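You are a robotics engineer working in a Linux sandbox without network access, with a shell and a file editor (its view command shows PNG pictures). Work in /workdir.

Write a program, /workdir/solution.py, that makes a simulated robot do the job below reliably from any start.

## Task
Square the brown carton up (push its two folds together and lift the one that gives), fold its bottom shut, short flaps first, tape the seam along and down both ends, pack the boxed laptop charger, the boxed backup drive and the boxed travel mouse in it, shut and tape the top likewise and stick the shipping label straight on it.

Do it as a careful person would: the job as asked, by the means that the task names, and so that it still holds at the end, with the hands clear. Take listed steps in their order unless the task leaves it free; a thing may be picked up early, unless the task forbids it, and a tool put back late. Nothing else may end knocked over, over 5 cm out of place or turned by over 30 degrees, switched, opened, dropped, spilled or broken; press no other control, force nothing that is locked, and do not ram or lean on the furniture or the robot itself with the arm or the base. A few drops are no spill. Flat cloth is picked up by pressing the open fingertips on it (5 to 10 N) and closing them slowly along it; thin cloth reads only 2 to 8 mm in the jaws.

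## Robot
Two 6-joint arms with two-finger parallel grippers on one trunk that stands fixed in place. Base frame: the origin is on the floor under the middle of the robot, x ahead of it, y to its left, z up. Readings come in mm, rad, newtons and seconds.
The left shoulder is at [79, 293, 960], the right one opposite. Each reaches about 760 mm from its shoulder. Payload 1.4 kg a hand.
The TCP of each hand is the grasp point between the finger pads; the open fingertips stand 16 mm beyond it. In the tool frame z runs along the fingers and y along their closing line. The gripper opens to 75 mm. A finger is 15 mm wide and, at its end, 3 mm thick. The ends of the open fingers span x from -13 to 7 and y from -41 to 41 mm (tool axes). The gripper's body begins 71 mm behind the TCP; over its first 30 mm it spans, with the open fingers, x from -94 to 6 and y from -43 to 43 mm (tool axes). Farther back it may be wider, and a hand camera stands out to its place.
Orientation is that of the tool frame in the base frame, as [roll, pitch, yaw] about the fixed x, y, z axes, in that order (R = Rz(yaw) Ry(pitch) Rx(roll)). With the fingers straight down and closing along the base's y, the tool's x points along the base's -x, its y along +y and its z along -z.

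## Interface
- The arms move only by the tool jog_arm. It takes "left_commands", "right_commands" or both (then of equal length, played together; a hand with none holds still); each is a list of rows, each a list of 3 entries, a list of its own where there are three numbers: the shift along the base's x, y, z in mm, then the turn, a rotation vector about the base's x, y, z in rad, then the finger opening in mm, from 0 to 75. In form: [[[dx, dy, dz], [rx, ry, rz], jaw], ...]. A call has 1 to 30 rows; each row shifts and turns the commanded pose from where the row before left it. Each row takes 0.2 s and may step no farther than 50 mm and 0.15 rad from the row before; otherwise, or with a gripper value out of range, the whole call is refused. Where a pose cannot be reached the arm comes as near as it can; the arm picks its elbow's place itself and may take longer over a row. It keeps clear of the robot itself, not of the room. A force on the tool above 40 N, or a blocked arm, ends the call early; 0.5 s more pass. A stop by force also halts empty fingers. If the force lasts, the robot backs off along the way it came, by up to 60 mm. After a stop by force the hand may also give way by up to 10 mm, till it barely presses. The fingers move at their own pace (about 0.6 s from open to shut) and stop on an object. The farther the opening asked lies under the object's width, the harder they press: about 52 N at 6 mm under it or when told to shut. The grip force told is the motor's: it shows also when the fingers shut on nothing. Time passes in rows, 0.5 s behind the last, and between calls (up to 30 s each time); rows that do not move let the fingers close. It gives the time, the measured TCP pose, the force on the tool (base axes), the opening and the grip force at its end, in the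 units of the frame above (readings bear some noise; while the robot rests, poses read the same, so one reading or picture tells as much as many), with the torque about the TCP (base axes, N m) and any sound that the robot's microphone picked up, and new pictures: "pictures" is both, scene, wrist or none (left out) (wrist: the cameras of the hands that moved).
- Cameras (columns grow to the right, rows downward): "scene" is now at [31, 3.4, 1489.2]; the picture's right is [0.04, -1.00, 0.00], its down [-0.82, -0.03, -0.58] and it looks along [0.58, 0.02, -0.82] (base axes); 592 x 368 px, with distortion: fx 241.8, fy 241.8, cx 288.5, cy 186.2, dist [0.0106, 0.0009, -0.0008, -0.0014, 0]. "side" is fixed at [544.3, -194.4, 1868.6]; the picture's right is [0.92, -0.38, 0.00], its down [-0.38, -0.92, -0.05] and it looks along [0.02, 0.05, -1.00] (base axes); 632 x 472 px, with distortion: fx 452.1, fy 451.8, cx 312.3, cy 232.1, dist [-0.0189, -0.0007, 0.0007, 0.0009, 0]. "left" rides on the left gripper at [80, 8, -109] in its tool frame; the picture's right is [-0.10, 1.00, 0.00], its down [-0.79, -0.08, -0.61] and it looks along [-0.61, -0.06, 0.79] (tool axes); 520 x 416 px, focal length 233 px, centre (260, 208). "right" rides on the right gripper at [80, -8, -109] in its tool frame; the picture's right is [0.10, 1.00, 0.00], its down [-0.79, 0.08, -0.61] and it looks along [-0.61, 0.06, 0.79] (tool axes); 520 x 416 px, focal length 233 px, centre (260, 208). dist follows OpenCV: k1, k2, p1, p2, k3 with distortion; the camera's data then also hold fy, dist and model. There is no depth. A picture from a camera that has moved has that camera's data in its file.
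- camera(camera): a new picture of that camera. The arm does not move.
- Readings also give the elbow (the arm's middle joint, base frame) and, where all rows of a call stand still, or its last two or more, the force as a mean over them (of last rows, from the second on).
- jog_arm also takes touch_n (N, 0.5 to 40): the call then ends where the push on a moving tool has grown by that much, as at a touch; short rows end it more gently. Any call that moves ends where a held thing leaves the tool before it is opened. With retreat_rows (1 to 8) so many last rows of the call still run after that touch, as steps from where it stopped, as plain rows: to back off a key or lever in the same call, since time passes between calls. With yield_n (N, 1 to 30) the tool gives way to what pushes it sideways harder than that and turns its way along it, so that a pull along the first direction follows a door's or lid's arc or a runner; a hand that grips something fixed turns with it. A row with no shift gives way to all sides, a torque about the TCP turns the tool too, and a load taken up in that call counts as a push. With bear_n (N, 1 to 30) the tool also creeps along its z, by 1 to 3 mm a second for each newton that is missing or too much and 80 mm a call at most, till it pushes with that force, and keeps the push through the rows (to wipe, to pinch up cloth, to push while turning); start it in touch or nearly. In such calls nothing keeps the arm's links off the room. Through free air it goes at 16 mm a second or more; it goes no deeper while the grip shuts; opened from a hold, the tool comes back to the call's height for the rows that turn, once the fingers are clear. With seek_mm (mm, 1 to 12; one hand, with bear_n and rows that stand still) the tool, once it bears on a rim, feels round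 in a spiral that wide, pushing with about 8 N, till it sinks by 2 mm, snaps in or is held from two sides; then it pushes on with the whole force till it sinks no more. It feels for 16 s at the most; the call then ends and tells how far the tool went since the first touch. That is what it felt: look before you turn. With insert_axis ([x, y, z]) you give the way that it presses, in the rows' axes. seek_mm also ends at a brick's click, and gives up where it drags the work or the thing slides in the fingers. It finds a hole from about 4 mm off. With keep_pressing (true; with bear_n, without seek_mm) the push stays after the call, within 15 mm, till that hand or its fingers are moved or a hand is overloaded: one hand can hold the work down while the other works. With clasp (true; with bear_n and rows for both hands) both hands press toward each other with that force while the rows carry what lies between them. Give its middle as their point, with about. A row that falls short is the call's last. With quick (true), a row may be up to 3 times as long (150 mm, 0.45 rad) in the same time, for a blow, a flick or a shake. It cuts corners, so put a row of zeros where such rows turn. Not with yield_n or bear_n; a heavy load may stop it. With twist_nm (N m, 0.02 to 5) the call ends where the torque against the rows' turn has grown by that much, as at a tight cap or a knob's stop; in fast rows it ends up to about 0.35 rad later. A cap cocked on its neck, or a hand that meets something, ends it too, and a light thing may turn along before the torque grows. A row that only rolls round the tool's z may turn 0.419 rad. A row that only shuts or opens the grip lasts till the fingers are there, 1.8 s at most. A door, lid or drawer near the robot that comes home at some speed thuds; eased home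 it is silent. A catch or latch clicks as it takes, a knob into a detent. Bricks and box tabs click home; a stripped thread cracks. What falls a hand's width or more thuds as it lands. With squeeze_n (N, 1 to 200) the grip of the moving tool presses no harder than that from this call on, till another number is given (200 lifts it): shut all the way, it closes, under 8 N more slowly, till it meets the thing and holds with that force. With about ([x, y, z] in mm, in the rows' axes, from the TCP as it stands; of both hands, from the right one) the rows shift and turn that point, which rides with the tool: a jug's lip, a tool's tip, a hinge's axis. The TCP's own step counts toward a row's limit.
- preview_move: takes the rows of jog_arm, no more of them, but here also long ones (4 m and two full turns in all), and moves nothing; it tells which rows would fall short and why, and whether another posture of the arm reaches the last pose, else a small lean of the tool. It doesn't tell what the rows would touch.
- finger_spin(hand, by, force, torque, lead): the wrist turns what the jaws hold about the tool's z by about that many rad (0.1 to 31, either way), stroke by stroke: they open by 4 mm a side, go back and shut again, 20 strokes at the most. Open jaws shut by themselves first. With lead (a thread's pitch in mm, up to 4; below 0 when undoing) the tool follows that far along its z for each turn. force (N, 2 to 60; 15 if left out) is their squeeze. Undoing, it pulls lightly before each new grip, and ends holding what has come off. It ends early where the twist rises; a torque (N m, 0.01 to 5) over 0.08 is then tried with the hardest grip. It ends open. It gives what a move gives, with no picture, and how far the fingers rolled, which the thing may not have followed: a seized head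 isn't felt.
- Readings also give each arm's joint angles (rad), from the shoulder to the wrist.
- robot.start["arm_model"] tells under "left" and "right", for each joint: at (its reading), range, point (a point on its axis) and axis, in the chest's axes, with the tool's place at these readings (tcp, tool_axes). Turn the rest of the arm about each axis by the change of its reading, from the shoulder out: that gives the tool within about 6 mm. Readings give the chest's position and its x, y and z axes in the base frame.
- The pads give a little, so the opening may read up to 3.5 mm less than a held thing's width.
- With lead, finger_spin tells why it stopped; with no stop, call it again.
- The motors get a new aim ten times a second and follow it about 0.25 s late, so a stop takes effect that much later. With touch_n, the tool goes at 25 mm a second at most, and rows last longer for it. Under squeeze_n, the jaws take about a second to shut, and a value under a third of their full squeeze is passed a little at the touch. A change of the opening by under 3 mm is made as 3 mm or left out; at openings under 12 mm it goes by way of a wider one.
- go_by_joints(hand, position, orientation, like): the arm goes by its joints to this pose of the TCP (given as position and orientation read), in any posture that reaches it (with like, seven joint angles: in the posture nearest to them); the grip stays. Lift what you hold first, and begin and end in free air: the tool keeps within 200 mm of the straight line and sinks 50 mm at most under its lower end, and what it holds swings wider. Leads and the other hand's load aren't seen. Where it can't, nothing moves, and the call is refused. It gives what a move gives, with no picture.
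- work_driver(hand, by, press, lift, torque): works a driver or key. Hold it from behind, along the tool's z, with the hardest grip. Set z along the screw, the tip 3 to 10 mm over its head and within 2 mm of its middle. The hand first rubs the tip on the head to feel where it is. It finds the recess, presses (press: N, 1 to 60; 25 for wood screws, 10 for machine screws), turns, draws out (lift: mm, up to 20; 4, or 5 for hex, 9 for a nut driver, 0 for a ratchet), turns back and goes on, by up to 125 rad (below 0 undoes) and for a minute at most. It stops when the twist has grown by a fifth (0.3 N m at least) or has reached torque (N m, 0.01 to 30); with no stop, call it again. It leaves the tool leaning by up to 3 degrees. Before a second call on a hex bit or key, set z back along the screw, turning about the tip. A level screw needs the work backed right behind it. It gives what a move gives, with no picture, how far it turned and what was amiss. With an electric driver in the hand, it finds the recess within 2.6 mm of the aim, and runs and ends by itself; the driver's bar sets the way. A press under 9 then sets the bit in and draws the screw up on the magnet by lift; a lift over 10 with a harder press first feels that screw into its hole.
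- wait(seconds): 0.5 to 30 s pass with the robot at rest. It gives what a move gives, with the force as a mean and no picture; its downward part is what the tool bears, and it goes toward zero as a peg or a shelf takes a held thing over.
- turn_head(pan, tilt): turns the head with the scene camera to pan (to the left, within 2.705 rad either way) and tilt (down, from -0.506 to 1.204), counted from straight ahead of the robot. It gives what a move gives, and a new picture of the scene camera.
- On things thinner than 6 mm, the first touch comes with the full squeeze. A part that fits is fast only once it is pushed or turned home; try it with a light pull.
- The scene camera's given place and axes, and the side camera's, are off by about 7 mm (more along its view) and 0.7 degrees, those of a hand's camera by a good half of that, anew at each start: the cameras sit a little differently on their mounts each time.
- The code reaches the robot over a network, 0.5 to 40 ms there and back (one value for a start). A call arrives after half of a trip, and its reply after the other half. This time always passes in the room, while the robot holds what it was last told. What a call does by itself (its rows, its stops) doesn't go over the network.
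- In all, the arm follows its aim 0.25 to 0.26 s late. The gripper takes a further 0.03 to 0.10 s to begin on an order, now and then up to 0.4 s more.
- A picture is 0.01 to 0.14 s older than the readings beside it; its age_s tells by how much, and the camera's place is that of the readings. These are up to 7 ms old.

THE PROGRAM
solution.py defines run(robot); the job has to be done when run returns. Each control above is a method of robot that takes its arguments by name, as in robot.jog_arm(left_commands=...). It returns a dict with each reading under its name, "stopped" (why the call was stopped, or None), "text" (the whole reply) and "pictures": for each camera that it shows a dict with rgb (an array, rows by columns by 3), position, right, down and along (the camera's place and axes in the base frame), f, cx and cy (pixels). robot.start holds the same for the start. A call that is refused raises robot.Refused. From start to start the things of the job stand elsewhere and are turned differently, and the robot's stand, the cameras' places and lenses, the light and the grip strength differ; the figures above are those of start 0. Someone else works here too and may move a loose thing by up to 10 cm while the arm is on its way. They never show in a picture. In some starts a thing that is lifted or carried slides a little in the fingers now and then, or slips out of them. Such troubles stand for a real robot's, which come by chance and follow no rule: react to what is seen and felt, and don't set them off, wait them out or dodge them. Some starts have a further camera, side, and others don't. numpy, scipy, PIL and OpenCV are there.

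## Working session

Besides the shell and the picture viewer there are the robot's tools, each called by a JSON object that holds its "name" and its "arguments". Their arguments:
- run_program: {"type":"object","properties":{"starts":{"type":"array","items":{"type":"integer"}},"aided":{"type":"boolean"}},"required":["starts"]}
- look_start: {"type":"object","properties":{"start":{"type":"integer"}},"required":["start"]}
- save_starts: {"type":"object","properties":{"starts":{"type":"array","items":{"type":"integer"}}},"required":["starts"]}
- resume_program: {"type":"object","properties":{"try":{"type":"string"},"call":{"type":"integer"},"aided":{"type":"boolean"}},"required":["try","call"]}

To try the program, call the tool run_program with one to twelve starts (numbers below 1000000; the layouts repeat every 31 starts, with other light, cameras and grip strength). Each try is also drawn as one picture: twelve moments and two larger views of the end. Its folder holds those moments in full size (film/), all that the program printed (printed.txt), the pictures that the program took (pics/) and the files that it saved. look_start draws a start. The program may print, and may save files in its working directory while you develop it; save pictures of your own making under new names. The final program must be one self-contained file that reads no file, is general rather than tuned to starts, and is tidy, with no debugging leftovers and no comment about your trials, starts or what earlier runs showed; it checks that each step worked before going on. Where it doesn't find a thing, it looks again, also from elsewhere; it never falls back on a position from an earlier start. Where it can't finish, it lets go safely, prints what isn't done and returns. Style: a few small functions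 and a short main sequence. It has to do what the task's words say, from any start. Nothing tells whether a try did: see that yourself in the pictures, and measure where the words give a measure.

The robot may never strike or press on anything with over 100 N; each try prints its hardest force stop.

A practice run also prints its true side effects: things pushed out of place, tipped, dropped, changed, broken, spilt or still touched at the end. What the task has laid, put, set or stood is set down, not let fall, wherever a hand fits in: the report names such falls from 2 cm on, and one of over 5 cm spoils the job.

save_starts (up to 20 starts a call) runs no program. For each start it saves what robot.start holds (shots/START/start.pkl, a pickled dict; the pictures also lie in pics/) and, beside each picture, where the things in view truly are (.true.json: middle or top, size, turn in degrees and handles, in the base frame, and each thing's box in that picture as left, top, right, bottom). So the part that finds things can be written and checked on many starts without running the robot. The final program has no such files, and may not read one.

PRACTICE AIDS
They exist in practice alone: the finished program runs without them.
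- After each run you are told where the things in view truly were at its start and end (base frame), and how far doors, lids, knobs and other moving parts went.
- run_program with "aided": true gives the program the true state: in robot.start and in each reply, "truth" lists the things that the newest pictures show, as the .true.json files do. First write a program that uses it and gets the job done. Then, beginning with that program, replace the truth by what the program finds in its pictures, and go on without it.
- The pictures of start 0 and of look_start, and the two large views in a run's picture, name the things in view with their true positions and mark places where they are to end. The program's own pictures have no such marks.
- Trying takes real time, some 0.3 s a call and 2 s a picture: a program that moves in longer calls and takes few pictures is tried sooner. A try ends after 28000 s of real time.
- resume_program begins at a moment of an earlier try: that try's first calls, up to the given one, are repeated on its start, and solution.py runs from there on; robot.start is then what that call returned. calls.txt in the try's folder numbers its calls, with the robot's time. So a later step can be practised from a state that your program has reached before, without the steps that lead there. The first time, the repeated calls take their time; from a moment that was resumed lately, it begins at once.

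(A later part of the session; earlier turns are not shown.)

```bash
cd /workdir && ls && wc -l src/*.py && cat src/66_tape.py
```

```text
__pycache__
backup
build
pics
runs
shots
solution.py
src
start0
tools
v
   156 src/10_base.py
   342 src/20_sight.py
   110 src/30_things.py
   199 src/40_arms.py
   163 src/45_plan.py
   239 src/50_survey.py
   175 src/60_gun.py
    80 src/61_slide.py
   163 src/62_square.py
   295 src/64_flaps.py
   241 src/66_tape.py
    69 src/68_turn.py
   111 src/70_pack.py
   132 src/72_label.py
    29 src/90_main.py
  2504 total


# ---------------------------------------------------------------- taping

END_WALL, TAPE_START, TAPE_END = LONG / 2 + BOARD + 12, -47.0, -41.0
ROLLER_PUSHES, WALL_HOLD = (6.0, 8.5, 11.0), 27.0
UPRIGHT_POSTURES = [[-30, 7, 121, -14, 62, -12], [-38, -6, 134, -20, 70, -8], [-44, -16, 142, -22, 60, -12]]


def held_shape(slip):
    """The roll and the hub of a gun that has slid along the jaws and pivoted between them, about the grasp point."""
    axes = turn(Y, slip[1])
    return gun_solids(slip[0] * X - axes @ HANDLE, *axes.T[:2])[:2]


def seat_of(bot):
    """The hand's axes and its grasp point in the axes of the gun, as that now sits in the jaws."""
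    slide, pivot = bot.seat['gun']
    return turn(Y, -pivot) @ WORK_GRASP, HANDLE - slide * turn(Y, -pivot) @ X


def check_seat(bot, slack):
    """Fit the gun's place in the jaws to a picture from its hand; tells whether the picture shows it there.

    slack is how far it may slide and pivot till the next look.
    """
    view, before = bot.snap('right'), deepcopy(bot.seat)
    view.joints, view.told = None, [WORK_GRASP @ part for part in bot.mounts['right']]
    fit = refine(bot.seat, [view], (30, 20, 12, 7, 4, 4))['gun']
    bot.note('seat', round(fit, 2), bot.seat['gun'], bot.robot.truth.get('red tape gun', {}).get('tilt'))
    if fit < 0.15:
        bot.seat = before
    bot.seat.loosen('gun', slack)
    bot.loads['right'] = gun_load(*seat_of(bot))
    return bot.seat is not before


def roller_aim(bot, along, height, tilt, force=ZERO):
    """The gun upright over the seam, its roller's axis so far along the carton and over its top.

    At tilt 0 the gun points straight down; with a negative tilt its handle leads the way.
    """
    pose, (grasp, handle) = bot.belief['carton'], seat_of(bot)
    ahead = level(pose[2])
    x, y = mix(-Z, ahead, tilt), mix(-ahead, -Z, tilt)
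    point = on_bench(pose, rim(bot) + BOARD / 2 + height) + along * ahead
    return Aim(point, np.column_stack([x, y, np.cross(x, y)]) @ grasp, None, force, (ROLLER - handle) @ grasp)


def gun_tilt(along, height):
    return np.interp(along, [-100, 0, 100], [18 if height < 0 else 10, 0, -57])


def gun_outline(bot, aim):
    return tcp_of(aim) + bot.loads['right'].bulk @ aim.tool.T


def gun_walls(bot, aim):
    """The held gun as obstacles."""
    grasp, handle = seat_of(bot)
    axes, parts = aim.tool @ grasp.T, [(np.mean(part, 1), np.ptp(part, 1) / 2) for part in GUN_PARTS]
    return [(*faces(slab('red', tcp_of(aim) + axes @ (middle - handle - half * Z), *(axes * half * [1, 1, 2]).T)), False)
            for middle, half in parts]


class Roller:
    """Steers the gun's roller over the carton; lead makes up for the arm's lag, shift for the carton's place."""

    def __init__(self, bot):
        self.bot, self.shift, self.lead, self.push = bot, ZERO, ZERO, 0

    def aim(self, along, height, tilt, force):
        aim = roller_aim(self.bot, along, height, tilt, force)
        return aim._replace(point=aim.point + self.shift + self.lead)

    def to(self, along, height, out=ZERO, push=0, within=20):
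        """Bring the roller to a place; out is the normal of the face that it presses on."""
        bot = self.bot
        for gain in (0.6, 0.6, 0.4, 0.3, 0.3, 0.3):
            self.lead = self.lead - (self.lead @ out) * out
            aim = self.aim(along, height, gun_tilt(along, height), -push * out)
            bot.move(6, right=aim)
            miss = bot.where('right', aim.at).point - aim.point + self.lead
            m = level(bot.belief['carton'][2]); F = np.array([m, np.cross(m, Z), Z])  # DEV
            bot.note(along, height, 'miss', *[np.round(F @ v).astype(int) for v in (miss, self.lead, self.shift, bot.force('right'))])
            if abs(miss @ out) > 14 or np.linalg.norm(miss) > 30:
                raise Trouble('the roller has left its track')
            self.shift = self.shift + 0.7 * (miss @ out) * out
            self.lead = np.clip(self.lead - gain * miss, -25, 25)
            if np.linalg.norm(miss) < within:
                return
        if np.linalg.norm(miss) > within + 8:
            raise Trouble('the roller does not come to its place')

    def lay(self, places, out, rips, ease_off=True):
        """Roll through places on a face; the tape is heard to rip off its roll as it sticks."""
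        self.bot.heard.clear()
        for place, push in [(places[0], 3), *product(places, [self.push])] + [(places[-1], 3)] * ease_off:
            self.to(*place, out, push)
        self.bot.note('heard', self.bot.heard)
        if self.bot.heard.count('rip') < rips:
            raise Trouble('the tape does not stick')

    def begin(self, out):
        """Roll up the right end; if the tape does not take hold, do it anew with a harder push."""
        for push in ROLLER_PUSHES:
            self.push = push
            self.to(-END_WALL - 6, TAPE_START, within=5)
            self.lay([(-END_WALL, height) for height in np.linspace(TAPE_START, -13, 5)], out, 0)
            if 'rip' in self.bot.heard:
                return
            self.bot.note('RETRY harder')
        raise Trouble('the tape does not take hold')

    def cut(self, out):
        """Tilt the gun on the far end till its blade parts the tape."""
        self.bot.heard.clear()
        for tilt in (-50, -44, -39, -35, -31):
            self.bot.move(6, right=self.aim(END_WALL, TAPE_END, tilt, -self.push * out))
            if 'snap' in self.bot.heard:
                self.bot.move(10, right=[self.aim(END_WALL + off, TAPE_END, tilt, ZERO) for off, tilt in ((8, tilt), (30, -57))])
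                return
        raise Trouble('the tape is not cut')


def hold_beside_seam(bot):
    """Move the left hand off the seam, to press on the far flap out of the gun's way."""
    heading = bot.belief['carton'][2]
    passes = [roller_aim(bot, along, 13, gun_tilt(along, 13)) for along in (-30, 20, 60, 100)]
    passes += [roller_aim(bot, END_WALL + off, height, tilt) for off, height, tilt in
               ((0, 0, -57), (0, TAPE_END, -57), (0, TAPE_END, -35), (30, TAPE_END, -57))]
    spots = (Aim(on_flap(bot, FAR, 90, 18, along, 2), reaching(heading - off, slope, roll), 0)
             for along in (35, 55, 15) for slope in (40, 30, 50) for off in (220, 210, 230, 200, 190) for roll in (-45, -90, 0))
    spot = choose(bot, 'left', ([spot] * len(passes) for spot in spots),
                  [scene_with(bot, {}, range(4)) + gun_walls(bot, aim) for aim in passes], passes, 14)[0]
    withdraw(bot, 'left')
    bot.move(left=[spot._replace(point=spot.point + 70 * Z), spot._replace(point=spot.point + 10 * Z)])
    bot.move(5, left=spot)
    bear_down(bot, 10)


def bear_down(bot, force):
    bot.move(left=bot.shifted('left', force=-force * Z))


def skimming(bot, joints):
    """The hand turned as at these joint angles, at the height that keeps its gun just clear of the bench."""
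    aim = aim_of('right', joints)
    return aim._replace(point=aim.point + (BENCH + 35 - gun_outline(bot, aim)[:, 2].min()) * Z)


def gun_swing(bot):
    """Aims that carry the gun from its parking place to the carton's right end, and raise it upright on the way."""
    ends = gun_aim(inboard(bot, PARKING, 85), seat_of(bot)[0]), roller_aim(bot, -160, 50 - rim(bot), 0)
    start, end = (inverse('right', tcp_of(aim), aim.tool)[0] for aim in ends)
    walls = obstacles(bot, ['gun'])
    ways = ([skimming(bot, joints) for joints in [*np.linspace(start, upright, 7), *np.linspace(upright, end, 5)[1:]]]
            for upright in np.radians(UPRIGHT_POSTURES))
    way, least = best_of(ways, lambda aims: (clearance(gun_outline(bot, aim), walls) for aim in aims[2:-1]), 20)
    bot.note('swing', round(least), way[6].point)
    return way


def bring_gun(bot, tolerances):
    """Stand the gun off the carton's right end; if it has slid far in the fingers by then, lay it down again."""
    park_gun(bot)
    grip_gun(bot, WORK_GRASP)
    bot.seat = Belief()
    bot.seat.set('right', 0, HEAD_SIGMA)
    bot.seat.set('gun', 0, [2, 0.3], held_shape)
    check_seat(bot, [10, 8])
    bot.move(right=gun_swing(bot))
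    if not check_seat(bot, [4, 3]) or abs(bot.seat['gun']).max() > next(tolerances):
        put_gun_by(bot)
        raise Trouble('the tape gun slides in the fingers')


def put_gun_by(bot):
    bot.move(hold=0, right=gun_swing(bot)[::-1])
    lay_gun(bot, seat_of(bot)[0], inboard(bot, PARKING, 85))


def take_gun_away(bot):
    above = BENCH + rim(bot) + 60 - bot.aims['right'].point[2]
    bot.move(right=[bot.shifted('right', above * Z, force=ZERO), roller_aim(bot, 0, 75, -10), roller_aim(bot, -150, 70, -5)])
    put_gun_by(bot)


def run_tape(bot):
    """While the left hand holds the long flaps, tape up the right end, along the seam and down the left end."""
    along, roller = level(bot.belief['carton'][2]), Roller(bot)
    bot.move(15, right=[roller_aim(bot, -END_WALL - off, TAPE_START, 18) for off in (28, 8)])
    bear_down(bot, WALL_HOLD)
    roller.begin(-along)
    roller.to(-END_WALL - 1, 8)
    bear_down(bot, 12)
    check_carton(bot)
    check_seat(bot, 0)
    roller.shift = ZERO
    roller.to(-END_WALL + 5, 18, within=5)
    roller.to(-97, 18, within=6)
    roller.lead = roller.lead - (roller.lead @ along) * along
    roller.lay([(place, 13) for place in range(-95, -30, 10)], Z, 2)
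    hold_beside_seam(bot)
    roller.lay([(place, 13) for place in range(-30, 91, 10)], Z, 4, ease_off=False)
    if all(succeeds(roller.to, 100, 13, Z, push) for push in (roller.push, 3)):
        roller.to(104, 17)
        roller.to(END_WALL - 2, 14, within=4)
    roller.to(END_WALL + 5, -4, within=4)
    bear_down(bot, WALL_HOLD)
    roller.lay([(END_WALL, height) for height in np.linspace(-10, TAPE_END, 5)], along, 0)
    roller.cut(along)


def tape_once(bot):
    """Fetch the gun, tape the seam, and clear both hands away; tells whether the tape is on.

    Where tape may still run from the gun to the carton, the carton is held down while the gun is lifted.
    """
    persist(bot, 'gun', ['right'], bring_gun, iter((10, 10, 13, 16, 20, 25)), tries=6)
    taped = succeeds(run_tape, bot)
    if bot.loads['right'].weight and not (taped and bot.heard[-1] == 'snap'):
        bot.note('LIFT', bot.heard)
        bear_down(bot, 15)
        succeeds(partial(bot.move, 10, right=bot.shifted('right', 130 * Z, force=ZERO)))
    withdraw(bot, 'left')
    go(bot, 'left', REST)
    if not (bot.loads['right'].weight and succeeds(take_gun_away, bot)):
        recover(bot, 'gun', ['right'])
    return taped


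def tape_seam(bot):
    for _ in range(4):
        if tape_once(bot):
            return watch_carton(bot, [8, 8, 4, 1, 1, 1, 1, 1])
        bot.note('RETRY taping')
        believe_flaps(bot, {NEAR: 68, FAR: 68})
        watch_carton(bot, [15, 15, 6, 1, 1, 1, 20, 20])
        press_until_shut(bot)
    raise Trouble('the tape does not go on')
```

```bash
cd /workdir && cat src/64_flaps.py src/90_main.py
```

```text
# ---------------------------------------------------------------- folding flaps

LEFT_END, RIGHT_END, NEAR, FAR = range(4)
CREASING = (14, 27, 40, 58, 76, 60, 46)
LEANS = {'left': (80, 60, 50, 40, 30, 20, 10, 0), 'right': (-25, -15, -35, -5)}


def rim(bot):
    return bot.belief.shapes['carton'].args[0]


def hinge(bot, flap):
    return hinges(rim(bot), bot.belief['carton'])[flap]


def on_flap(bot, flap, angle, reach, along, off):
    """A point off the middle plane of an upper flap that is folded in by an angle."""
    middle, half, inward = hinge(bot, flap)
    return middle + along * unit(half) + reach * mix(Z, inward, angle) + off * mix(-inward, Z, angle)


def scene_with(bot, angles, touched=(), held=None):
    """The obstacles as they are once some flaps stand at other angles, without a flap that is held."""
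    pose = bot.belief['carton']
    pose[4 + np.array(list(angles), int)] = list(angles.values())
    return obstacles(bot, ['carton']) + [(*faces(solid), k // 2 in touched)
                                         for k, solid in enumerate(box_shape(rim(bot), pose)) if (k - 1) / 2 != held]


def believe_flaps(bot, angles):
    for flap, angle in angles.items():
        bot.belief.mean[bot.belief.slots['carton'][4 + flap]] = angle


def wall_pose(bot, flap):
    middle, half, _ = hinge(bot, flap)
    return [*middle[:2], heading_of(half)]


def carried(aim, start, goal):
    """An aim that rides with a thing from one pose on the bench to another."""
    spin = turn(Z, goal[2] - start[2])
    return aim._replace(point=on_bench(goal) + spin @ (aim.point - on_bench(start)), tool=spin @ aim.tool)


def believe_near_wall(bot, wall, skew):
    middle = on_bench(wall) + (SHORT + BOARD) / 2 * level(wall[2] - 90 + skew)
    bot.belief.mean[bot.belief.slots['carton'][:4]] = *middle[:2], wall[2], skew


def pinch_flap(bot, hand, flap, angles=(), reach=58, shared=2, others={}):
    """Pinch a long flap at the hand's own end and bear down; gives aims that swing it through some angles.

    The other hand stays where it is for the first few of the steps. It is then away, and other
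    flaps may be at other angles.
    """
    _, half, inward = hinge(bot, flap)
    own, now = SIDE[hand] * unit(half), bot.belief['carton'][4 + flap]
    angles = [now, now, *angles]

    def path(lean, side, place):
        aims = [Aim(on_flap(bot, flap, angle, reach, SIDE[hand] * place, 0),
                    frame(-mix(mix(Z, inward, angle), own, lean), side * own), 9, at=ZERO) for angle in angles]
        return [backed(aims[0], 65, 30), backed(aims[0], 0, 30), *aims[2:], slid_off(aims[-1], 14)]
    first, then = (scene_with(bot, changes, [flap, LEFT_END, RIGHT_END], flap) for changes in ({}, others))
    aims = choose(bot, hand, (path(lean, side, place) for place in (85, 75, 65, 55) for lean in LEANS[hand]
                              for side in (1, -1)), [first] * shared + [then] * len(angles),
                  [bot.where(other_hand(hand))] * shared + [None] * len(angles), 14)
    aims = approach(bot, hand, flap, aims)
    bot.move(12, **{hand: aims[:2]})
    if not 0.7 < bot.grip(hand, 0) < 8:
        raise Trouble('the flap is not in the fingers')
    bot.move(**{hand: bot.shifted(hand, force=-3 * Z)})
    return [aim._replace(jaw=None, force=-3 * Z) for aim in aims[2:-1]]


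def slid_off(aim, jaw=None):
    """The fingertips drawn back along the fingers; a hand that lies low raises its wrist meanwhile."""
    fingers = aim.tool[:, 2]
    return Aim(tcp_of(aim) + aim.tool @ TIP - 55 * fingers,
               turn(unit(np.cross(Z, fingers)), 20 * (fingers[2] > -0.4)) @ aim.tool, jaw)


def withdraw(bot, hand, jaw=None):
    """Ease off, open the jaws if told or else lift them, and draw the hand back."""
    lift = (0 if jaw else 15) * Z
    bot.move(8, hold=3 if jaw else 1, **{hand: bot.shifted(hand, lift, force=ZERO, jaw=jaw)})
    bot.move(15, **{hand: slid_off(bot.shifted(hand, lift))})


def flap_path(bot, hand, flap, angles, ways, tools, jaw=0, others={}, beside=(), rising=0, push=3):
    """Aims that swing a flap through some angles with a fingertip, by the clearest of the tools and ways.

    A way is the reach from the hinge and the place along it, for all angles or for each. With open
    jaws the flap stands between the fingers, and the outer finger pushes it. The last aim also has
    to suit the angles of other flaps, and later aims of the other hand, if these are given. The fingers
    get steeper by rising as the flap goes down.
    """
    inward, now = hinge(bot, flap)[2], bot.belief['carton'][4 + flap]
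    steps = [(now, 0, 30, 45 if jaw else 10), (now, 0, 25, 0), (now, 0, 4, 0)]
    steps += [(angle, k, 2, 0) for k, angle in enumerate(angles)]

    def path(tool, way):
        tip = TIP - jaw / 2 * Y * np.sign(inward @ tool[:, 1])
        reach, place, _ = np.broadcast_arrays(*way, angles)
        upright = unit(np.cross(Z, tool[:, 2]))
        return [Aim(on_flap(bot, flap, angle, reach[k], place[k], off) + lift * Z,
                    turn(upright, rising * np.clip(angle / 70, 0, 1)) @ tool, jaw,
                    push * (off == 2) * mix(inward, -Z, angle), tip) for angle, k, off, lift in steps]
    scenes = [scene_with(bot, {flap: step[0]}, [flap]) for step in steps[:-1]]
    scenes.append(scene_with(bot, {flap: angles[-1], **others}, range(max(flap, RIGHT_END) + 1 + (flap == NEAR))))
    paths = (aims + aims[-1:] * len(beside) for tool in tools for way in ways for aims in [path(tool, way)])
    return choose(bot, hand, paths, scenes + scenes[-1:] * len(beside),
                  [bot.where(other_hand(hand))] * len(steps) + list(beside), 20)[:len(steps)]


def approach(bot, hand, flap, aims):
    """Go to the first of some aims at a flap and look at the carton; gives the aims as they should then be."""
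    go(bot, hand, aims[0])
    before = wall_pose(bot, flap)
    check_carton(bot)
    return [carried(aim, before, wall_pose(bot, flap)) for aim in aims]


def check_carton(bot):
    glance(bot, CAMERAS, 'carton', [7, 7, 3, 2, 5, 5, 3, 3], (26, 18, 12, 7, 4))


def press_flap(bot, hand, flap, angles, *plan, **options):
    """Swing a short flap down, which squares the carton; if the tip is held up on the way, draw back and begin anew."""
    for _ in range(3):
        skew = bot.belief['carton'][3]
        believe_near_wall(bot, wall_pose(bot, NEAR), 0)
        aims = flap_path(bot, hand, flap, angles, *plan, **options)
        believe_near_wall(bot, wall_pose(bot, NEAR), skew)
        aims = approach(bot, hand, NEAR, aims)
        bot.move(10, **{hand: aims[:3]})
        miss = bot.follow(hand, aims[3:])
        bot.show(hand)
        if np.hypot(*miss[:2]) < 14 and -9 < miss[2] < 18:
            believe_near_wall(bot, wall_pose(bot, NEAR), 0)
            return believe_flaps(bot, {flap: angles[-1]})
        bot.note('RETRY press', flap, miss)
        withdraw(bot, hand)
    raise Trouble('a flap does not go down')


def straddling(closing, slopes, twists=(0,)):
    """Tool frames whose jaws close along a level direction."""
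    ahead = np.cross(closing, Z)
    return [frame(fingers, side * np.cross(turn(Z, twist) @ closing, fingers)) for twist in twists for slope in slopes
            for fingers in [turn(Z, twist) @ mix(ahead, -Z, slope)] for side in (1, -1)]


def draw_to(bot, place, aims):
    """Draw the carton to a place by the near flap, which the left hand holds; gives its aims as they are there."""
    wall = [*(on_bench(place) + (SHORT + BOARD) / 2 * level(place[2] + 90))[:2], place[2]]
    aims = [carried(aim, wall_pose(bot, NEAR), wall) for aim in aims]
    bot.move(6, 0.04, left=[bot.shifted('left', force=ZERO), aims[0]._replace(force=ZERO)])
    believe_near_wall(bot, wall, bot.belief['carton'][3])
    return aims


def stands(bot, flap):
    return head_sees(bot, 'card', [[on_flap(bot, flap, 0, reach, along, 0) for along in range(-40, 41, 10)]
                                   for reach in (45, 55, 65)])


def crease_right_flap(bot):
    """Turn the right end toward the right hand by the near flap, and crease it; tells whether it stays half folded.

    The near flap is held clear of the short ones. A packed carton is heavy enough to have it bent out for good.
    """
    go(bot, 'right', REST)
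    place = work_place(bot)
    turned = place + [-18, 20, -28]
    aims = draw_to(bot, turned, pinch_flap(bot, 'left', NEAR, (0, -12, -20, -8) if rim(bot) == UPRIGHT else (0, -4), 65, 3))
    bot.show('drawn')
    bot.move(8, left=aims[1:])
    bot.show('bent')
    believe_flaps(bot, {NEAR: -4})
    glance(bot, ['scene', 'left'], 'carton', [7, 7, 3, 8, 5, 5, 3, 3], (26, 18, 12, 7, 4))
    press_flap(bot, 'right', RIGHT_END, (22, 45, 70, 90), [((66, 61, 55, 50), (-54, -47, -40, -35))],
               [reaching(turned[2] - off, slope, roll) for slope in (60, 50) for off in range(10, 71, 10)
                for roll in range(0, 91, 15)], rising=12)
    bot.move(15, right=bot.shifted('right', 70 * Z - 50 * level(turned[2]), force=ZERO))
    believe_flaps(bot, {RIGHT_END: 42})
    go(bot, 'right', REST)
    draw_to(bot, place, aims)
    withdraw(bot, 'left', 30)
    go(bot, 'left', REST)
    believe_flaps(bot, {NEAR: -2})
    bot.show('free')
    if not stands(bot, RIGHT_END):
        return True
    believe_flaps(bot, {RIGHT_END: 0})
    watch_carton(bot, [15, 15, 8, 10, 5, 5, 5, 5])
    return False


def shut_short_flaps(bot):
    """Fold the short flaps, each while the other hand holds the near flap; the right hand ends on both."""
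    if not any(crease_right_flap(bot) for _ in range(3)):
        raise Trouble('a short flap does not crease')
    heading = bot.belief['carton'][2]
    bot.move(right=pinch_flap(bot, 'right', NEAR, (-7,))[0]._replace(force=-8 * Z))
    believe_flaps(bot, {NEAR: -6})
    press_flap(bot, 'left', LEFT_END, (22, 45, 70, 90), [((65, 61, 55, 45), (-52, -47, -40, -35))],
               [reaching(heading - off, slope, roll) for slope in (40, 45, 50) for off in (190, 200, 180, 210)
                for roll in (-90, 90, -60, 60)], push=4)
    withdraw(bot, 'right', 30)
    believe_flaps(bot, {NEAR: -2, RIGHT_END: 40})
    press_flap(bot, 'right', RIGHT_END, (52, 65, 78, 92), [((64, 66, 68, 68), s) for s in (-25, -30, -20, -15, -10)],
               straddling(level(heading), (70, 75, 65, 80, 85)), 75, {FAR: 40})
    withdraw(bot, 'left')
    bot.show('covered')


def set_crease(bot, flap, aims):
    """Hold a pinched long flap right in till its crease has set, and let it go half folded."""
    bot.move(hold=35, left=aims[0])
    bot.show('held')
    bot.move(6, left=aims[1:])
    believe_flaps(bot, {flap: 38})
    withdraw(bot, 'left', 30)
    bot.show('creased')


def crease_far_flap(bot):
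    """Fold the far flap over the short ones and draw the carton to its place by it; half folded, it keeps them down.

    While the flap is right in, the carton stands a little farther out, to keep the wrist off the robot's body.
    """
    aims, place = pinch_flap(bot, 'left', FAR, CREASING, shared=5), work_place(bot)
    bot.move(10, left=aims[:3])
    withdraw(bot, 'right')
    go(bot, 'right', REST)
    aims = [carried(aim, bot.belief['carton'], place + out * X) for aim, out in zip(aims[3:], (12, 18, 12, 0))]
    bot.move(6, left=aims[:2])
    set_crease(bot, FAR, aims[1:])
    bot.belief.mean[bot.belief.slots['carton'][:3]] = place
    believe_flaps(bot, {LEFT_END: 85, RIGHT_END: 85})


def crease_near_flap(bot):
    aims = draw_to(bot, work_place(bot), pinch_flap(bot, 'left', NEAR, CREASING))
    bot.move(10, left=aims[:5])
    set_crease(bot, NEAR, aims[4:])


def press_long_flaps(bot):
    """Press both half-folded long flaps down at once, with a fingertip on each; tells whether both bear the hand."""
    angles = (45, 56, 68, 80, 90)

    def path(tool):
        edges = [on_flap(bot, flap, min(bot.belief['carton'][4 + flap], 42), FLAP, 50, 0) for flap in (NEAR, FAR)]
        aims = [Aim(np.mean(edges, 0) + up * Z, tool, 75) for up in (50, 14, -8)]
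        for angle in angles:
            near, far = (on_flap(bot, flap, angle, 55, 50, 2) for flap in (NEAR, FAR))
            aims.append(Aim((near + far) / 2, tool, min(75, np.linalg.norm(near - far)), (45 - angle) / 3.5 * Z))
        return aims
    tools = straddling(level(bot.belief['carton'][2] - 90), (50, 40, 60, 30), (0, 10, 20, -10))
    scenes = [scene_with(bot, {NEAR: angle, FAR: angle}, range(4)) for angle in (40, 40, 40, *angles)]
    hover = choose(bot, 'left', map(path, tools), scenes, enough=12)[0]
    go(bot, 'left', hover)
    check_carton(bot)
    aims = path(hover.tool)
    lead = bot.arrive('left', aims[1])
    bot.move(10, hold=0, left=aims[2]._replace(point=aims[2].point + lead))
    miss = bot.follow('left', aims[3:])
    bot.note('pressed', miss)
    if np.hypot(*miss[:2]) < 12 and -5 < miss[2] < 15:
        believe_flaps(bot, dict.fromkeys(range(4), 90))
        return True
    bot.note('RETRY press long')
    bot.move(10, left=aims[-2::-1])
    watch_carton(bot, [25, 25, 8, 1, 5, 5, 5, 5])
    return False


def press_until_shut(bot):
    for _ in range(3):
        if press_long_flaps(bot):
            return
        crease_near_flap(bot)
    raise Trouble('the long flaps do not go down')


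def shut_long_flaps(bot):
    """Crease each long flap, then press both down; the left hand ends on them."""
    crease_far_flap(bot)
    crease_near_flap(bot)
    press_until_shut(bot)


# ---------------------------------------------------------------- the job

STEPS = [('find the things', survey),
         ('square the carton up', square_up),
         ('stand it bottom up', stand_tube),
         ('fold the short bottom flaps', shut_short_flaps),
         ('fold the long bottom flaps', shut_long_flaps),
         ('tape the bottom', tape_seam),
         ('turn the carton over', turn_over),
         ('pack it', pack_all),
         ('fold the short top flaps', shut_short_flaps),
         ('fold the long top flaps', shut_long_flaps),
         ('tape the top', tape_seam),
         ('stick the label on', label_carton),
         ('put the tape gun back', lambda bot: persist(bot, 'gun', ['right'], return_gun))]


def run(robot):
    bot = Bot(robot)
    for done, (_, step) in enumerate(STEPS):
        try:
            step(bot)
        except Trouble as trouble:
            for hand in HANDS:
                succeeds(let_go, bot, hand)
            print(f'Stopped: {trouble}. Not done:', ', '.join(words for words, _ in STEPS[done:]))
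            return
```

```bash
cd /workdir && cat src/50_survey.py src/60_gun.py
```

```text
# ---------------------------------------------------------------- finding things

LOOKOUTS = {
    'left': [[-0.03, 0.17, 2.35, -0.34, 1.0, -1.58], [0.64, 0.64, 1.41, 0.59, 0.81, -1.64],
             [0.65, 1.04, 0.84, 0.46, 1.23, 0.03], [1.21, 0.63, 1.3, 1.11, 2.16, -1.3],
             [0.98, 1.06, 0.77, 0.91, 2.31, -1.88], [1.0, 1.0, 0.81, 1.01, 2.31, 1.01],
             [0.66, 0.42, 1.81, 0.23, 1.72, 1.69], [0.4, -0.5, 2.54, 0.35, 1.58, 0.11],
             [0.03, 0.64, 1.8, 1.19, 0.57, 1.04]],
    'right': [[0.24, 0.37, 1.76, 0.7, 1.55, 0.54], [0.57, 1.12, 0.78, 1.3, 0.82, 0.99],
              [0.09, 0.38, 1.93, 0.4, 0.84, 1.42], [0.79, 0.51, 1.96, -0.41, 2.04, 1.45],
              [-0.49, -0.04, 2.5, -0.18, 1.44, 0.9], [-0.36, -0.24, 2.64, 0.09, 0.91, -0.82],
              [0.2, 0.77, 1.14, 1.11, 0.85, -1.86], [-0.37, 0.2, 1.89, 1.07, 1.54, -1.78],
              [0.94, 0.85, 1.26, 0.44, 2.17, -1.37]]}


def look_around(bot):
    """Pictures from the head, and from each hand in postures that span its joints."""
    bot.travel(left=REST, right=REST)
    views = [bot.snap('scene')]
    for hand in HANDS:
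        for joints in LOOKOUTS[hand]:
            bot.travel(**{hand: np.array(joints)})
            views.append(bot.snap(hand))
        bot.travel(**{hand: REST})
    return views


ROUGHLY = (40, 28, 20, 14)
SOUGHT = {
    'mat': ([mat_shape], range(-45, 45, 3)),
    'carton': ([flat_shape], range(-150, 30, 3)),
    'gun': ([gun_shape, overturned_shape, on_edge_shape], range(-180, 180, 6)),
    'feeder': ([feeder_shape], range(-174, 0, 6)),
    **{name: ([partial(item_shape, name)], range(0, 180, 6)) for name in ITEMS}}


def taken_places(bot, name):
    """Where an item is not sought: at the gun and the carton, whose tape has an item's colour."""
    return [(bot.belief[other], radius) for other, radius in (('gun', 70), ('carton', 120))
            if name in ITEMS and other in bot.belief.slots]


def likeliest(bot, views, name):
    """The shape, pose and score with which a thing shows best."""
    shapes, turns = SOUGHT[name]
    return max(((shape, *search(views, shape, turns, taken=taken_places(bot, name))) for shape in shapes),
               key=lambda found: found[2])


def find(bot, views, name, least=0.33):
    """Search the pictures for a thing, and believe it to be where it shows best; tells whether it does show."""
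    shape, pose, score = likeliest(bot, views, name)
    bot.note('find', name, pose, round(score, 2), SOUGHT[name][0].index(shape))
    if score > least:
        bot.belief.set(name, pose, [10, 10, 6], shape)
    return score > least


def pin_down(bot, views, name):
    """Believe a thing to have the shape and pose whose outline fits the pictures best; tells whether any does fit."""
    (_, pose, score), trials = likeliest(bot, views, name), []
    for shape in SOUGHT[name][0]:
        belief = deepcopy(bot.belief)
        belief.set(name, pose, [15, 15, 12], shape)
        refine(belief, views, ROUGHLY, [name], rough=True)
        trials.append((refine(belief, views, (14, 9, 6, 4), ['mat', name])[name], belief))
    fit, belief = max(trials, key=lambda trial: trial[0])
    bot.note('pin', name, round(fit, 2), round(score, 2), belief[name], SOUGHT[name][0].index(belief.shapes[name]))
    if score > (0.1 if fit > 0.45 else 0.33):
        bot.belief = belief
    return bot.belief is belief


def front_edge(view):
    """The inward normal and the offset of the bench's front edge."""
    grid = bench_grid(0, 5)[18:80, 80:210]
    votes = sum(view.sample(view.masks[colour], grid) for colour in ('bench', 'mat', 'card')).ravel() - 0.5
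    options = []
    for heading in range(-60, 61):
        depths = grid.reshape(-1, 3) @ level(heading)
        order = np.argsort(-depths)
        sums = np.cumsum(votes[order])
        options.append((sums.max(), heading, depths[order][sums.argmax()]))
    _, heading, offset = max(options)
    return level(heading), offset + 9


def inboard(bot, pose, margin):
    """The pose, moved ahead if need be to lie a margin behind the bench's edge."""
    normal, offset = bot.edge
    return pose + max(0, offset + margin - on_bench(pose) @ normal) / normal[0] * X


def survey(bot):
    views = look_around(bot)
    for camera in CAMERAS:
        bot.bench_colours[camera] = np.median([v.bench_colour() for v in views if v.camera == camera], 0)
    for view in views:
        view.classify(bot.bench_colours[view.camera])
    if not any([find(bot, views[:1], name, 0.1) for name in ('mat', 'carton')]):
        raise Trouble('the bench is not in sight')
    refine(bot.belief, views, (32, 24, 16, 10, 6), rough=True)
    missing = [name for name in SOUGHT if name not in bot.belief.slots and not find(bot, views, name)]
    refine(bot.belief, views, (12, 8, 6, 4, 4))
    bot.edge = front_edge(views[0])
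    bot.note('edge', round(heading_of(bot.edge[0])), round(bot.edge[1]), 'errs', bot.errs())
    for name in missing:
        seek(bot, name)
    bot.fixtures = [(*faces(leaflet_space(bot.belief, bot.edge[0])), False)]


def seek(bot, name, hands=HANDS):
    """Look for a loose thing from the head, and from the free hands: where it seems to be, then all over the bench."""
    near = on_bench(bot.belief[name] if name in bot.belief.slots else bot.where(hands[0]).point)
    places, visited = [near] + [on_bench(place) for place in ((480, -500), (480, -170), (480, 160), (300, -600))], []
    for hand in hands:
        go(bot, hand, REST)
        bot.anchor(hand)
    views = [bot.snap('scene')]
    while len(visited) < 7:
        _, pose, score = likeliest(bot, views, name)
        spots = [spot for spot in [on_bench(pose)] * int(score > 0.15) + places
                 if all(np.linalg.norm(spot - other) > 60 for other in visited)]
        if not spots:
            break
        visited.append(spots[0])
        hand = min(hands, key=lambda hand: np.linalg.norm(spots[0] - shoulder(hand)))
        if succeeds(look_at, bot, hand, spots[0], 5):
            views.append(bot.snap(hand))
            go(bot, hand, REST)
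        if pin_down(bot, views, name):
            return
    raise Trouble(f'the {name} is not to be found')


def look_at(bot, hand, target, needed=-8):
    plans = pointing_at(hand, target, 260)
    go(bot, hand, choose(bot, hand, plans, [obstacles(bot)], [bot.where(other_hand(hand))], needed=needed)[0])


def refit(bot, views, name, reaches, names=None, good=0.25):
    """Fit a thing to some views, roughly first if only some things count; gives how well it shows.

    If it shows badly, it is searched for.
    """
    pose, before = bot.belief[name], deepcopy(bot.belief)
    if names:
        refine(bot.belief, views, ROUGHLY, [name], rough=True)
    fit = refine(bot.belief, views, reaches, names)[name]
    if fit > good:
        return fit

    def hull(place):
        solids = before.shapes[name](np.r_[place, pose[3:]])
        corners = np.vstack([solid.corners for solid in solids])
        return [Solid(solids[0].colour, np.vstack([corners, corners * [1, 1, 0] + BENCH * Z]))]
    for view in views:
        view.place(before)
    found = deepcopy(before)
    found.mean[before.slots[name][:3]] = search(views, hull, pose[2] + np.arange(-60, 61, 4))[0]
    found.loosen(name, np.pad([15, 15, 8], (0, len(pose) - 3)))
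    bot.note('RELOCATE', round(fit, 2), pose, found[name])
    refine(found, views, ROUGHLY, [name], rough=True)
    better = refine(found, views, reaches, names)[name]
    if better > max(fit + 0.1, 0.3):
        bot.belief = found
        return better
    if fit < max(good - 0.13, 0.13):
        bot.belief = before
    return fit


def watch_carton(bot, slack):
    """Look at the carton from the head and from both hands."""
    bot.belief.loosen('carton', slack)
    for hand in HANDS:
        go(bot, hand, REST)
    views = [bot.snap('scene')]
    for hand in HANDS:
        look_at(bot, hand, on_bench(bot.belief['carton'], 90))
    if refit(bot, views + [bot.snap(hand) for hand in HANDS], 'carton', (10, 6, 4, 4), ['mat', 'carton'], 0.42) < 0.15:
        raise Trouble('the carton does not show in the shape that it should have')


def glance(bot, cameras, name, slack, reaches=(16, 10, 6, 4), good=0.25):
    """Correct the belief about a thing that may have moved by about slack, by pictures from where the hands are."""
    bot.belief.loosen(name, slack)
    refit(bot, [bot.snap(camera) for camera in cameras], name, reaches, good=good)


def head_sees(bot, colour, points):
    """Whether the head's camera sees a colour at most of a grid of points."""
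    view = bot.snap('scene')
    bot.note('sees', colour, view.sample(view.masks[colour], np.array(points)).mean())
    return view.sample(view.masks[colour], np.array(points)).mean() > 0.5


def confirm(bot, name, hand):
    """Make sure that a loose thing is still where it was, and correct the belief."""
    views, before = [bot.snap(camera) for camera in ('scene', hand)], bot.belief[name]
    pose, score = search(views, bot.belief.shapes[name], SOUGHT[name][1], before, taken_places(bot, name))
    bot.note('confirm', name, round(score, 2), before, pose)
    if score < 0.25 or np.hypot(*(pose - before)[:2]) > 18 or abs(wrap(pose[2] - before[2], 180)) > 14:
        raise Trouble(f'the {name} has been moved')
    bot.belief.loosen(name, [4, 4, 3])
    refine(bot.belief, views, (14, 9, 6, 4))


def let_go(bot, hand):
    """Lower what the hand holds till it rests, open the fingers, and draw back."""
    bot.aims[hand] = bot.where(hand)
    if bot.loads[hand].weight and bot.gap(hand) > 8:
        for _ in range(40):
            if (not succeeds(partial(bot.move, 5, options=GENTLY, **{hand: bot.shifted(hand, -15 * Z)}))
                    or bot.where(hand).point[2] > bot.aims[hand].point[2] + 14):
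                break
    bot.loads[hand], bot.aims[hand] = Load(), bot.where(hand)
    if bot.aims[hand].point[2] < BENCH + 300:
        succeeds(bot.grip, hand, min(75, bot.gap(hand) + 15))
        succeeds(partial(bot.move, 15, **{hand: slid_off(bot.shifted(hand, 15 * Z))}))


def recover(bot, name, hands):
    for hand in hands:
        let_go(bot, hand)
    seek(bot, name, hands)


def persist(bot, name, hands, step, *arguments, tries=4):
    """Do a step with a loose thing; after a trouble let go, look for the thing, and try again."""
    for _ in range(tries - 1):
        try:
            return step(bot, *arguments)
        except Trouble as trouble:
            bot.note('RETRY', name, trouble)
            recover(bot, name, hands)
    return step(bot, *arguments)


# ---------------------------------------------------------------- handling the tape gun

HANDLE, ROLLER, GUN_MIDDLE = np.array([[-106, -26.5, 0], [103, -60, 0], [-16, -6.5, 0]])
OVERTURNED_HANDLE = np.array([-135, 26.5, -6])
GUN_WEIGHT, GUN_PARTS = 4.5, (((-60, 118), (-74, 54), (-30, 30)), ((-192, -60), (-38, -15), (-17, 17)))
CARRY_GRASPS, WORK_GRASP = [reaching(0, slope) for slope in (80, 70, 60, 90, 50, 40)], reaching(0, 73, 180)
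PARKING = np.array([425, -605, 32])


def handle_of(bot):
    """Where the gun is taken as it lies, in its own axes."""
    return HANDLE if bot.belief.shapes['gun'] is gun_shape else OVERTURNED_HANDLE


def gun_aim(pose, grasp, lift=0.0, jaw=None, handle=HANDLE):
    """The hand round the handle of a gun that lies at pose."""
    axes = turn(Z, pose[2])
    return Aim(on_bench(pose, 29 + lift) + axes @ handle, axes @ grasp, jaw, at=ZERO)


def gun_load(grasp, handle):
    mirror, bulk = [1, -np.sign(handle[1]), 1], np.vstack([list(product(*part)) for part in GUN_PARTS])
    return Load(GUN_WEIGHT, (GUN_MIDDLE * mirror - handle) @ grasp, (bulk * mirror - handle) @ grasp)


def grip_gun(bot, grasp):
    handle = handle_of(bot)
    go(bot, 'right', gun_aim(bot.belief['gun'], grasp, 85, 60, handle))
    confirm(bot, 'gun', 'right')
    pose = bot.belief['gun']
    bot.homes.setdefault('gun', pose)
    bot.move(15, hold=0, right=gun_aim(pose, grasp, 40, None, handle))
    bot.move(10, options=GENTLY, right=gun_aim(pose, grasp, 0, None, handle))
    if not 17 < bot.grip('right', 0) < 27:
        raise Trouble('the tape gun is not in the hand')
    bot.belief.drop('gun')
    bot.loads['right'] = gun_load(grasp, handle)


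def lay_gun(bot, grasp, pose):
    bot.move(20, right=gun_aim(pose, grasp, 35))
    bot.move(8, right=gun_aim(pose, grasp, 1))
    bot.loads['right'] = Load()
    bot.move(hold=2, right=gun_aim(pose, grasp))
    bot.grip('right', 60)
    bot.belief.set('gun', pose, [4, 4, 3], gun_shape)
    bot.move(20, right=gun_aim(pose, grasp, 85))


def carry_grasp(bot, goals):
    """A grasp that suits the gun where it lies and at some goals."""
    poses = [bot.belief['gun'], *goals]
    plans = ([gun_aim(pose, grasp, lift, 60, handle_of(bot)) for pose in poses for lift in (0, 85)] for grasp in CARRY_GRASPS)
    return turn(Z, -poses[0][2]) @ choose(bot, 'right', plans, [obstacles(bot, ['gun'])], enough=10, needed=0)[0].tool


def spin_gun(bot):
    """Swing the gun's handle toward the robot with a fingertip; the gun pivots on its roll."""
    pose, handle = bot.belief['gun'], handle_of(bot)
    swing = np.clip(wrap(heading_of(on_bench(pose) - shoulder('right')) - pose[2]), -70, 70)
    steps = [(0, 10, 75), (0, 10, 28), *((share, 0, 28) for share in np.linspace(0, 1, 5)), (1, 10, 75)]

    def path(tool, lever, beside):
        return [Aim(on_bench(pose, up) + turn(Z, pose[2] + share * swing)
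                    @ [-lever, handle[1] + np.sign(swing) * (beside + off), handle[2]], tool, 0) for share, off, up in steps]
    scenes = [obstacles(bot, ['gun']) + [(*faces(solid), True) for solid in bot.belief.shapes['gun'](pose + share * swing * Z)]
              for share, _, _ in steps]
    aims = choose(bot, 'right', (path(*way) for way in product(TOOLS, (120, 85), (24, 34, 44))), scenes, enough=6, spare=25)
    go(bot, 'right', aims[0])
    bot.move(10, options=GENTLY, right=aims[1:])
    seek(bot, 'gun', ['right'])


def far_off(point):
    return np.linalg.norm((on_bench(point) - shoulder('right'))[:2]) > 615


def drag_gun(bot):
    """Pull the gun nearer: by the boss on its hub or, if it stands on edge, by the ends of its roller."""
    pose = bot.belief['gun']
    origin, u, w = placed(pose)
    if bot.belief.shapes['gun'] is on_edge_shape:
        tools = straddling(w, (140, 130, 150, 120, 160, 110), (0, 20, -20))
        holds = [Aim(origin + 75 * u - 2 * w + 147 * Z, tool, at=5 * Z) for tool in tools]
    else:
        holds = [Aim(origin + 55 * Z, reaching(heading_of(origin - shoulder('right')) + off, slope), at=np.array([7, 0, depth]))
                 for slope, depth in ((45, 9), (38, 9), (32, 9), (26, 9), (22, 13), (20, 18)) for off in (0, -20, 20)]
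    pulls = [np.clip(on_bench(place) - origin, -190, 190) for place in ((530, -530), (560, -590))]
    paths = ([backed(hold, 55, 75), hold, *(hold._replace(point=hold.point + shift) for shift in (pull / 2, pull, pull + 60 * Z))]
             for pull in pulls for hold in holds)
    aims = choose(bot, 'right', paths, [obstacles(bot, ['gun'])], [bot.where('left')], enough=12)
    go(bot, 'right', aims[0])
    bot.arrive('right', aims[1])
    if bot.grip('right', 0, 25) < 15:
        raise Trouble('the tape gun is not in the hand')
    bot.move(12, right=aims[2:4])
    bot.grip('right', 75)
    bot.move(15, right=aims[4])
    seek(bot, 'gun', ['right'])


def tip_gun(bot):
    """Push a gun that stands on edge over: onto its plate, unless it would then lie too far off."""
    pose = bot.belief['gun']
    origin, u, w = placed(pose)
    way = w if far_off(origin - 40 * w) and not far_off(origin + 80 * w) else -w
    walls = obstacles(bot, ['gun']) + [(*faces(slab('steel', origin + 70 * u + 90 * Z, 30 * u, 32 * w, 80 * Z)), False)]
    paths = ([Aim(origin - 8 * u + ahead * way + up * Z, tool, 0) for ahead, up in ((-50, 150), (-50, 98), (35, 98), (10, 170))]
             for tool in TOOLS)
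    aims = choose(bot, 'right', paths, [walls + obstacles(bot, touched=['gun'])] * 2 + [walls] * 2, enough=10, spare=25)
    go(bot, 'right', aims[0])
    bot.move(10, options=GENTLY, right=aims[1:])
    seek(bot, 'gun', ['right'])


def pick_gun(bot, *goals):
    """Take the gun up, after dragging or spinning it if it lies awkwardly; gives the grasp."""
    for _ in range(4):
        if succeeds(carry_grasp, bot, goals):
            break
        try:
            spin_gun(bot)
        except NoRoom:
            drag_gun(bot)
    grasp = carry_grasp(bot, goals)
    grip_gun(bot, grasp)
    bot.move(15, right=bot.shifted('right', 45 * Z))
    return grasp


def right_gun(bot):
    """Turn an overturned gun back: let it hang loosely by its handle, and swing the hand across it."""
    slope = np.arcsin(-pick_gun(bot)[2, 2])
    swing = [aim_of('right', np.array([-0.55, 0.45, 1.05, 1.47, np.pi / 2 + angle, np.pi / 2]))
             for angle in np.linspace(-min(slope, 1.4), 1.4, 7)]
    go(bot, 'right', swing[0])
    bot.grip('right', 0, 9)
    bot.move(right=swing[1:])
    bot.grip('right', 0)
    bot.loads['right'] = gun_load(WORK_GRASP, OVERTURNED_HANDLE * [1, -1, 0])
    place = inboard(bot, PARKING, 85)
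    go(bot, 'right', gun_aim(place, WORK_GRASP, 80))
    lay_gun(bot, WORK_GRASP, place)
    seek(bot, 'gun', ['right'])


def move_gun(bot, goal):
    """Carry the gun to a pose, unless it lies there."""
    if bot.belief.shapes['gun'] is on_edge_shape and far_off(bot.belief['gun']):
        with suppress(NoRoom):
            drag_gun(bot)
    if bot.belief.shapes['gun'] is on_edge_shape:
        tip_gun(bot)
    if bot.belief.shapes['gun'] is overturned_shape:
        right_gun(bot)
    if bot.belief.shapes['gun'] is not gun_shape:
        raise Trouble('the tape gun does not lie hub up')
    start = bot.belief['gun']
    if np.linalg.norm(np.r_[goal[:2] - start[:2], 2 * wrap(goal[2] - start[2])]) > 25:
        grasp = pick_gun(bot, goal)
        go(bot, 'right', gun_aim(goal, grasp, 60))
        lay_gun(bot, grasp, goal)


def park_gun(bot):
    """Lay the gun out of the carton's way, turned so that the hand can take it to work with it."""
    move_gun(bot, inboard(bot, PARKING, 85))


def return_gun(bot):
    move_gun(bot, bot.homes['gun'])
    confirm(bot, 'gun', 'right')
    go(bot, 'right', REST)
```

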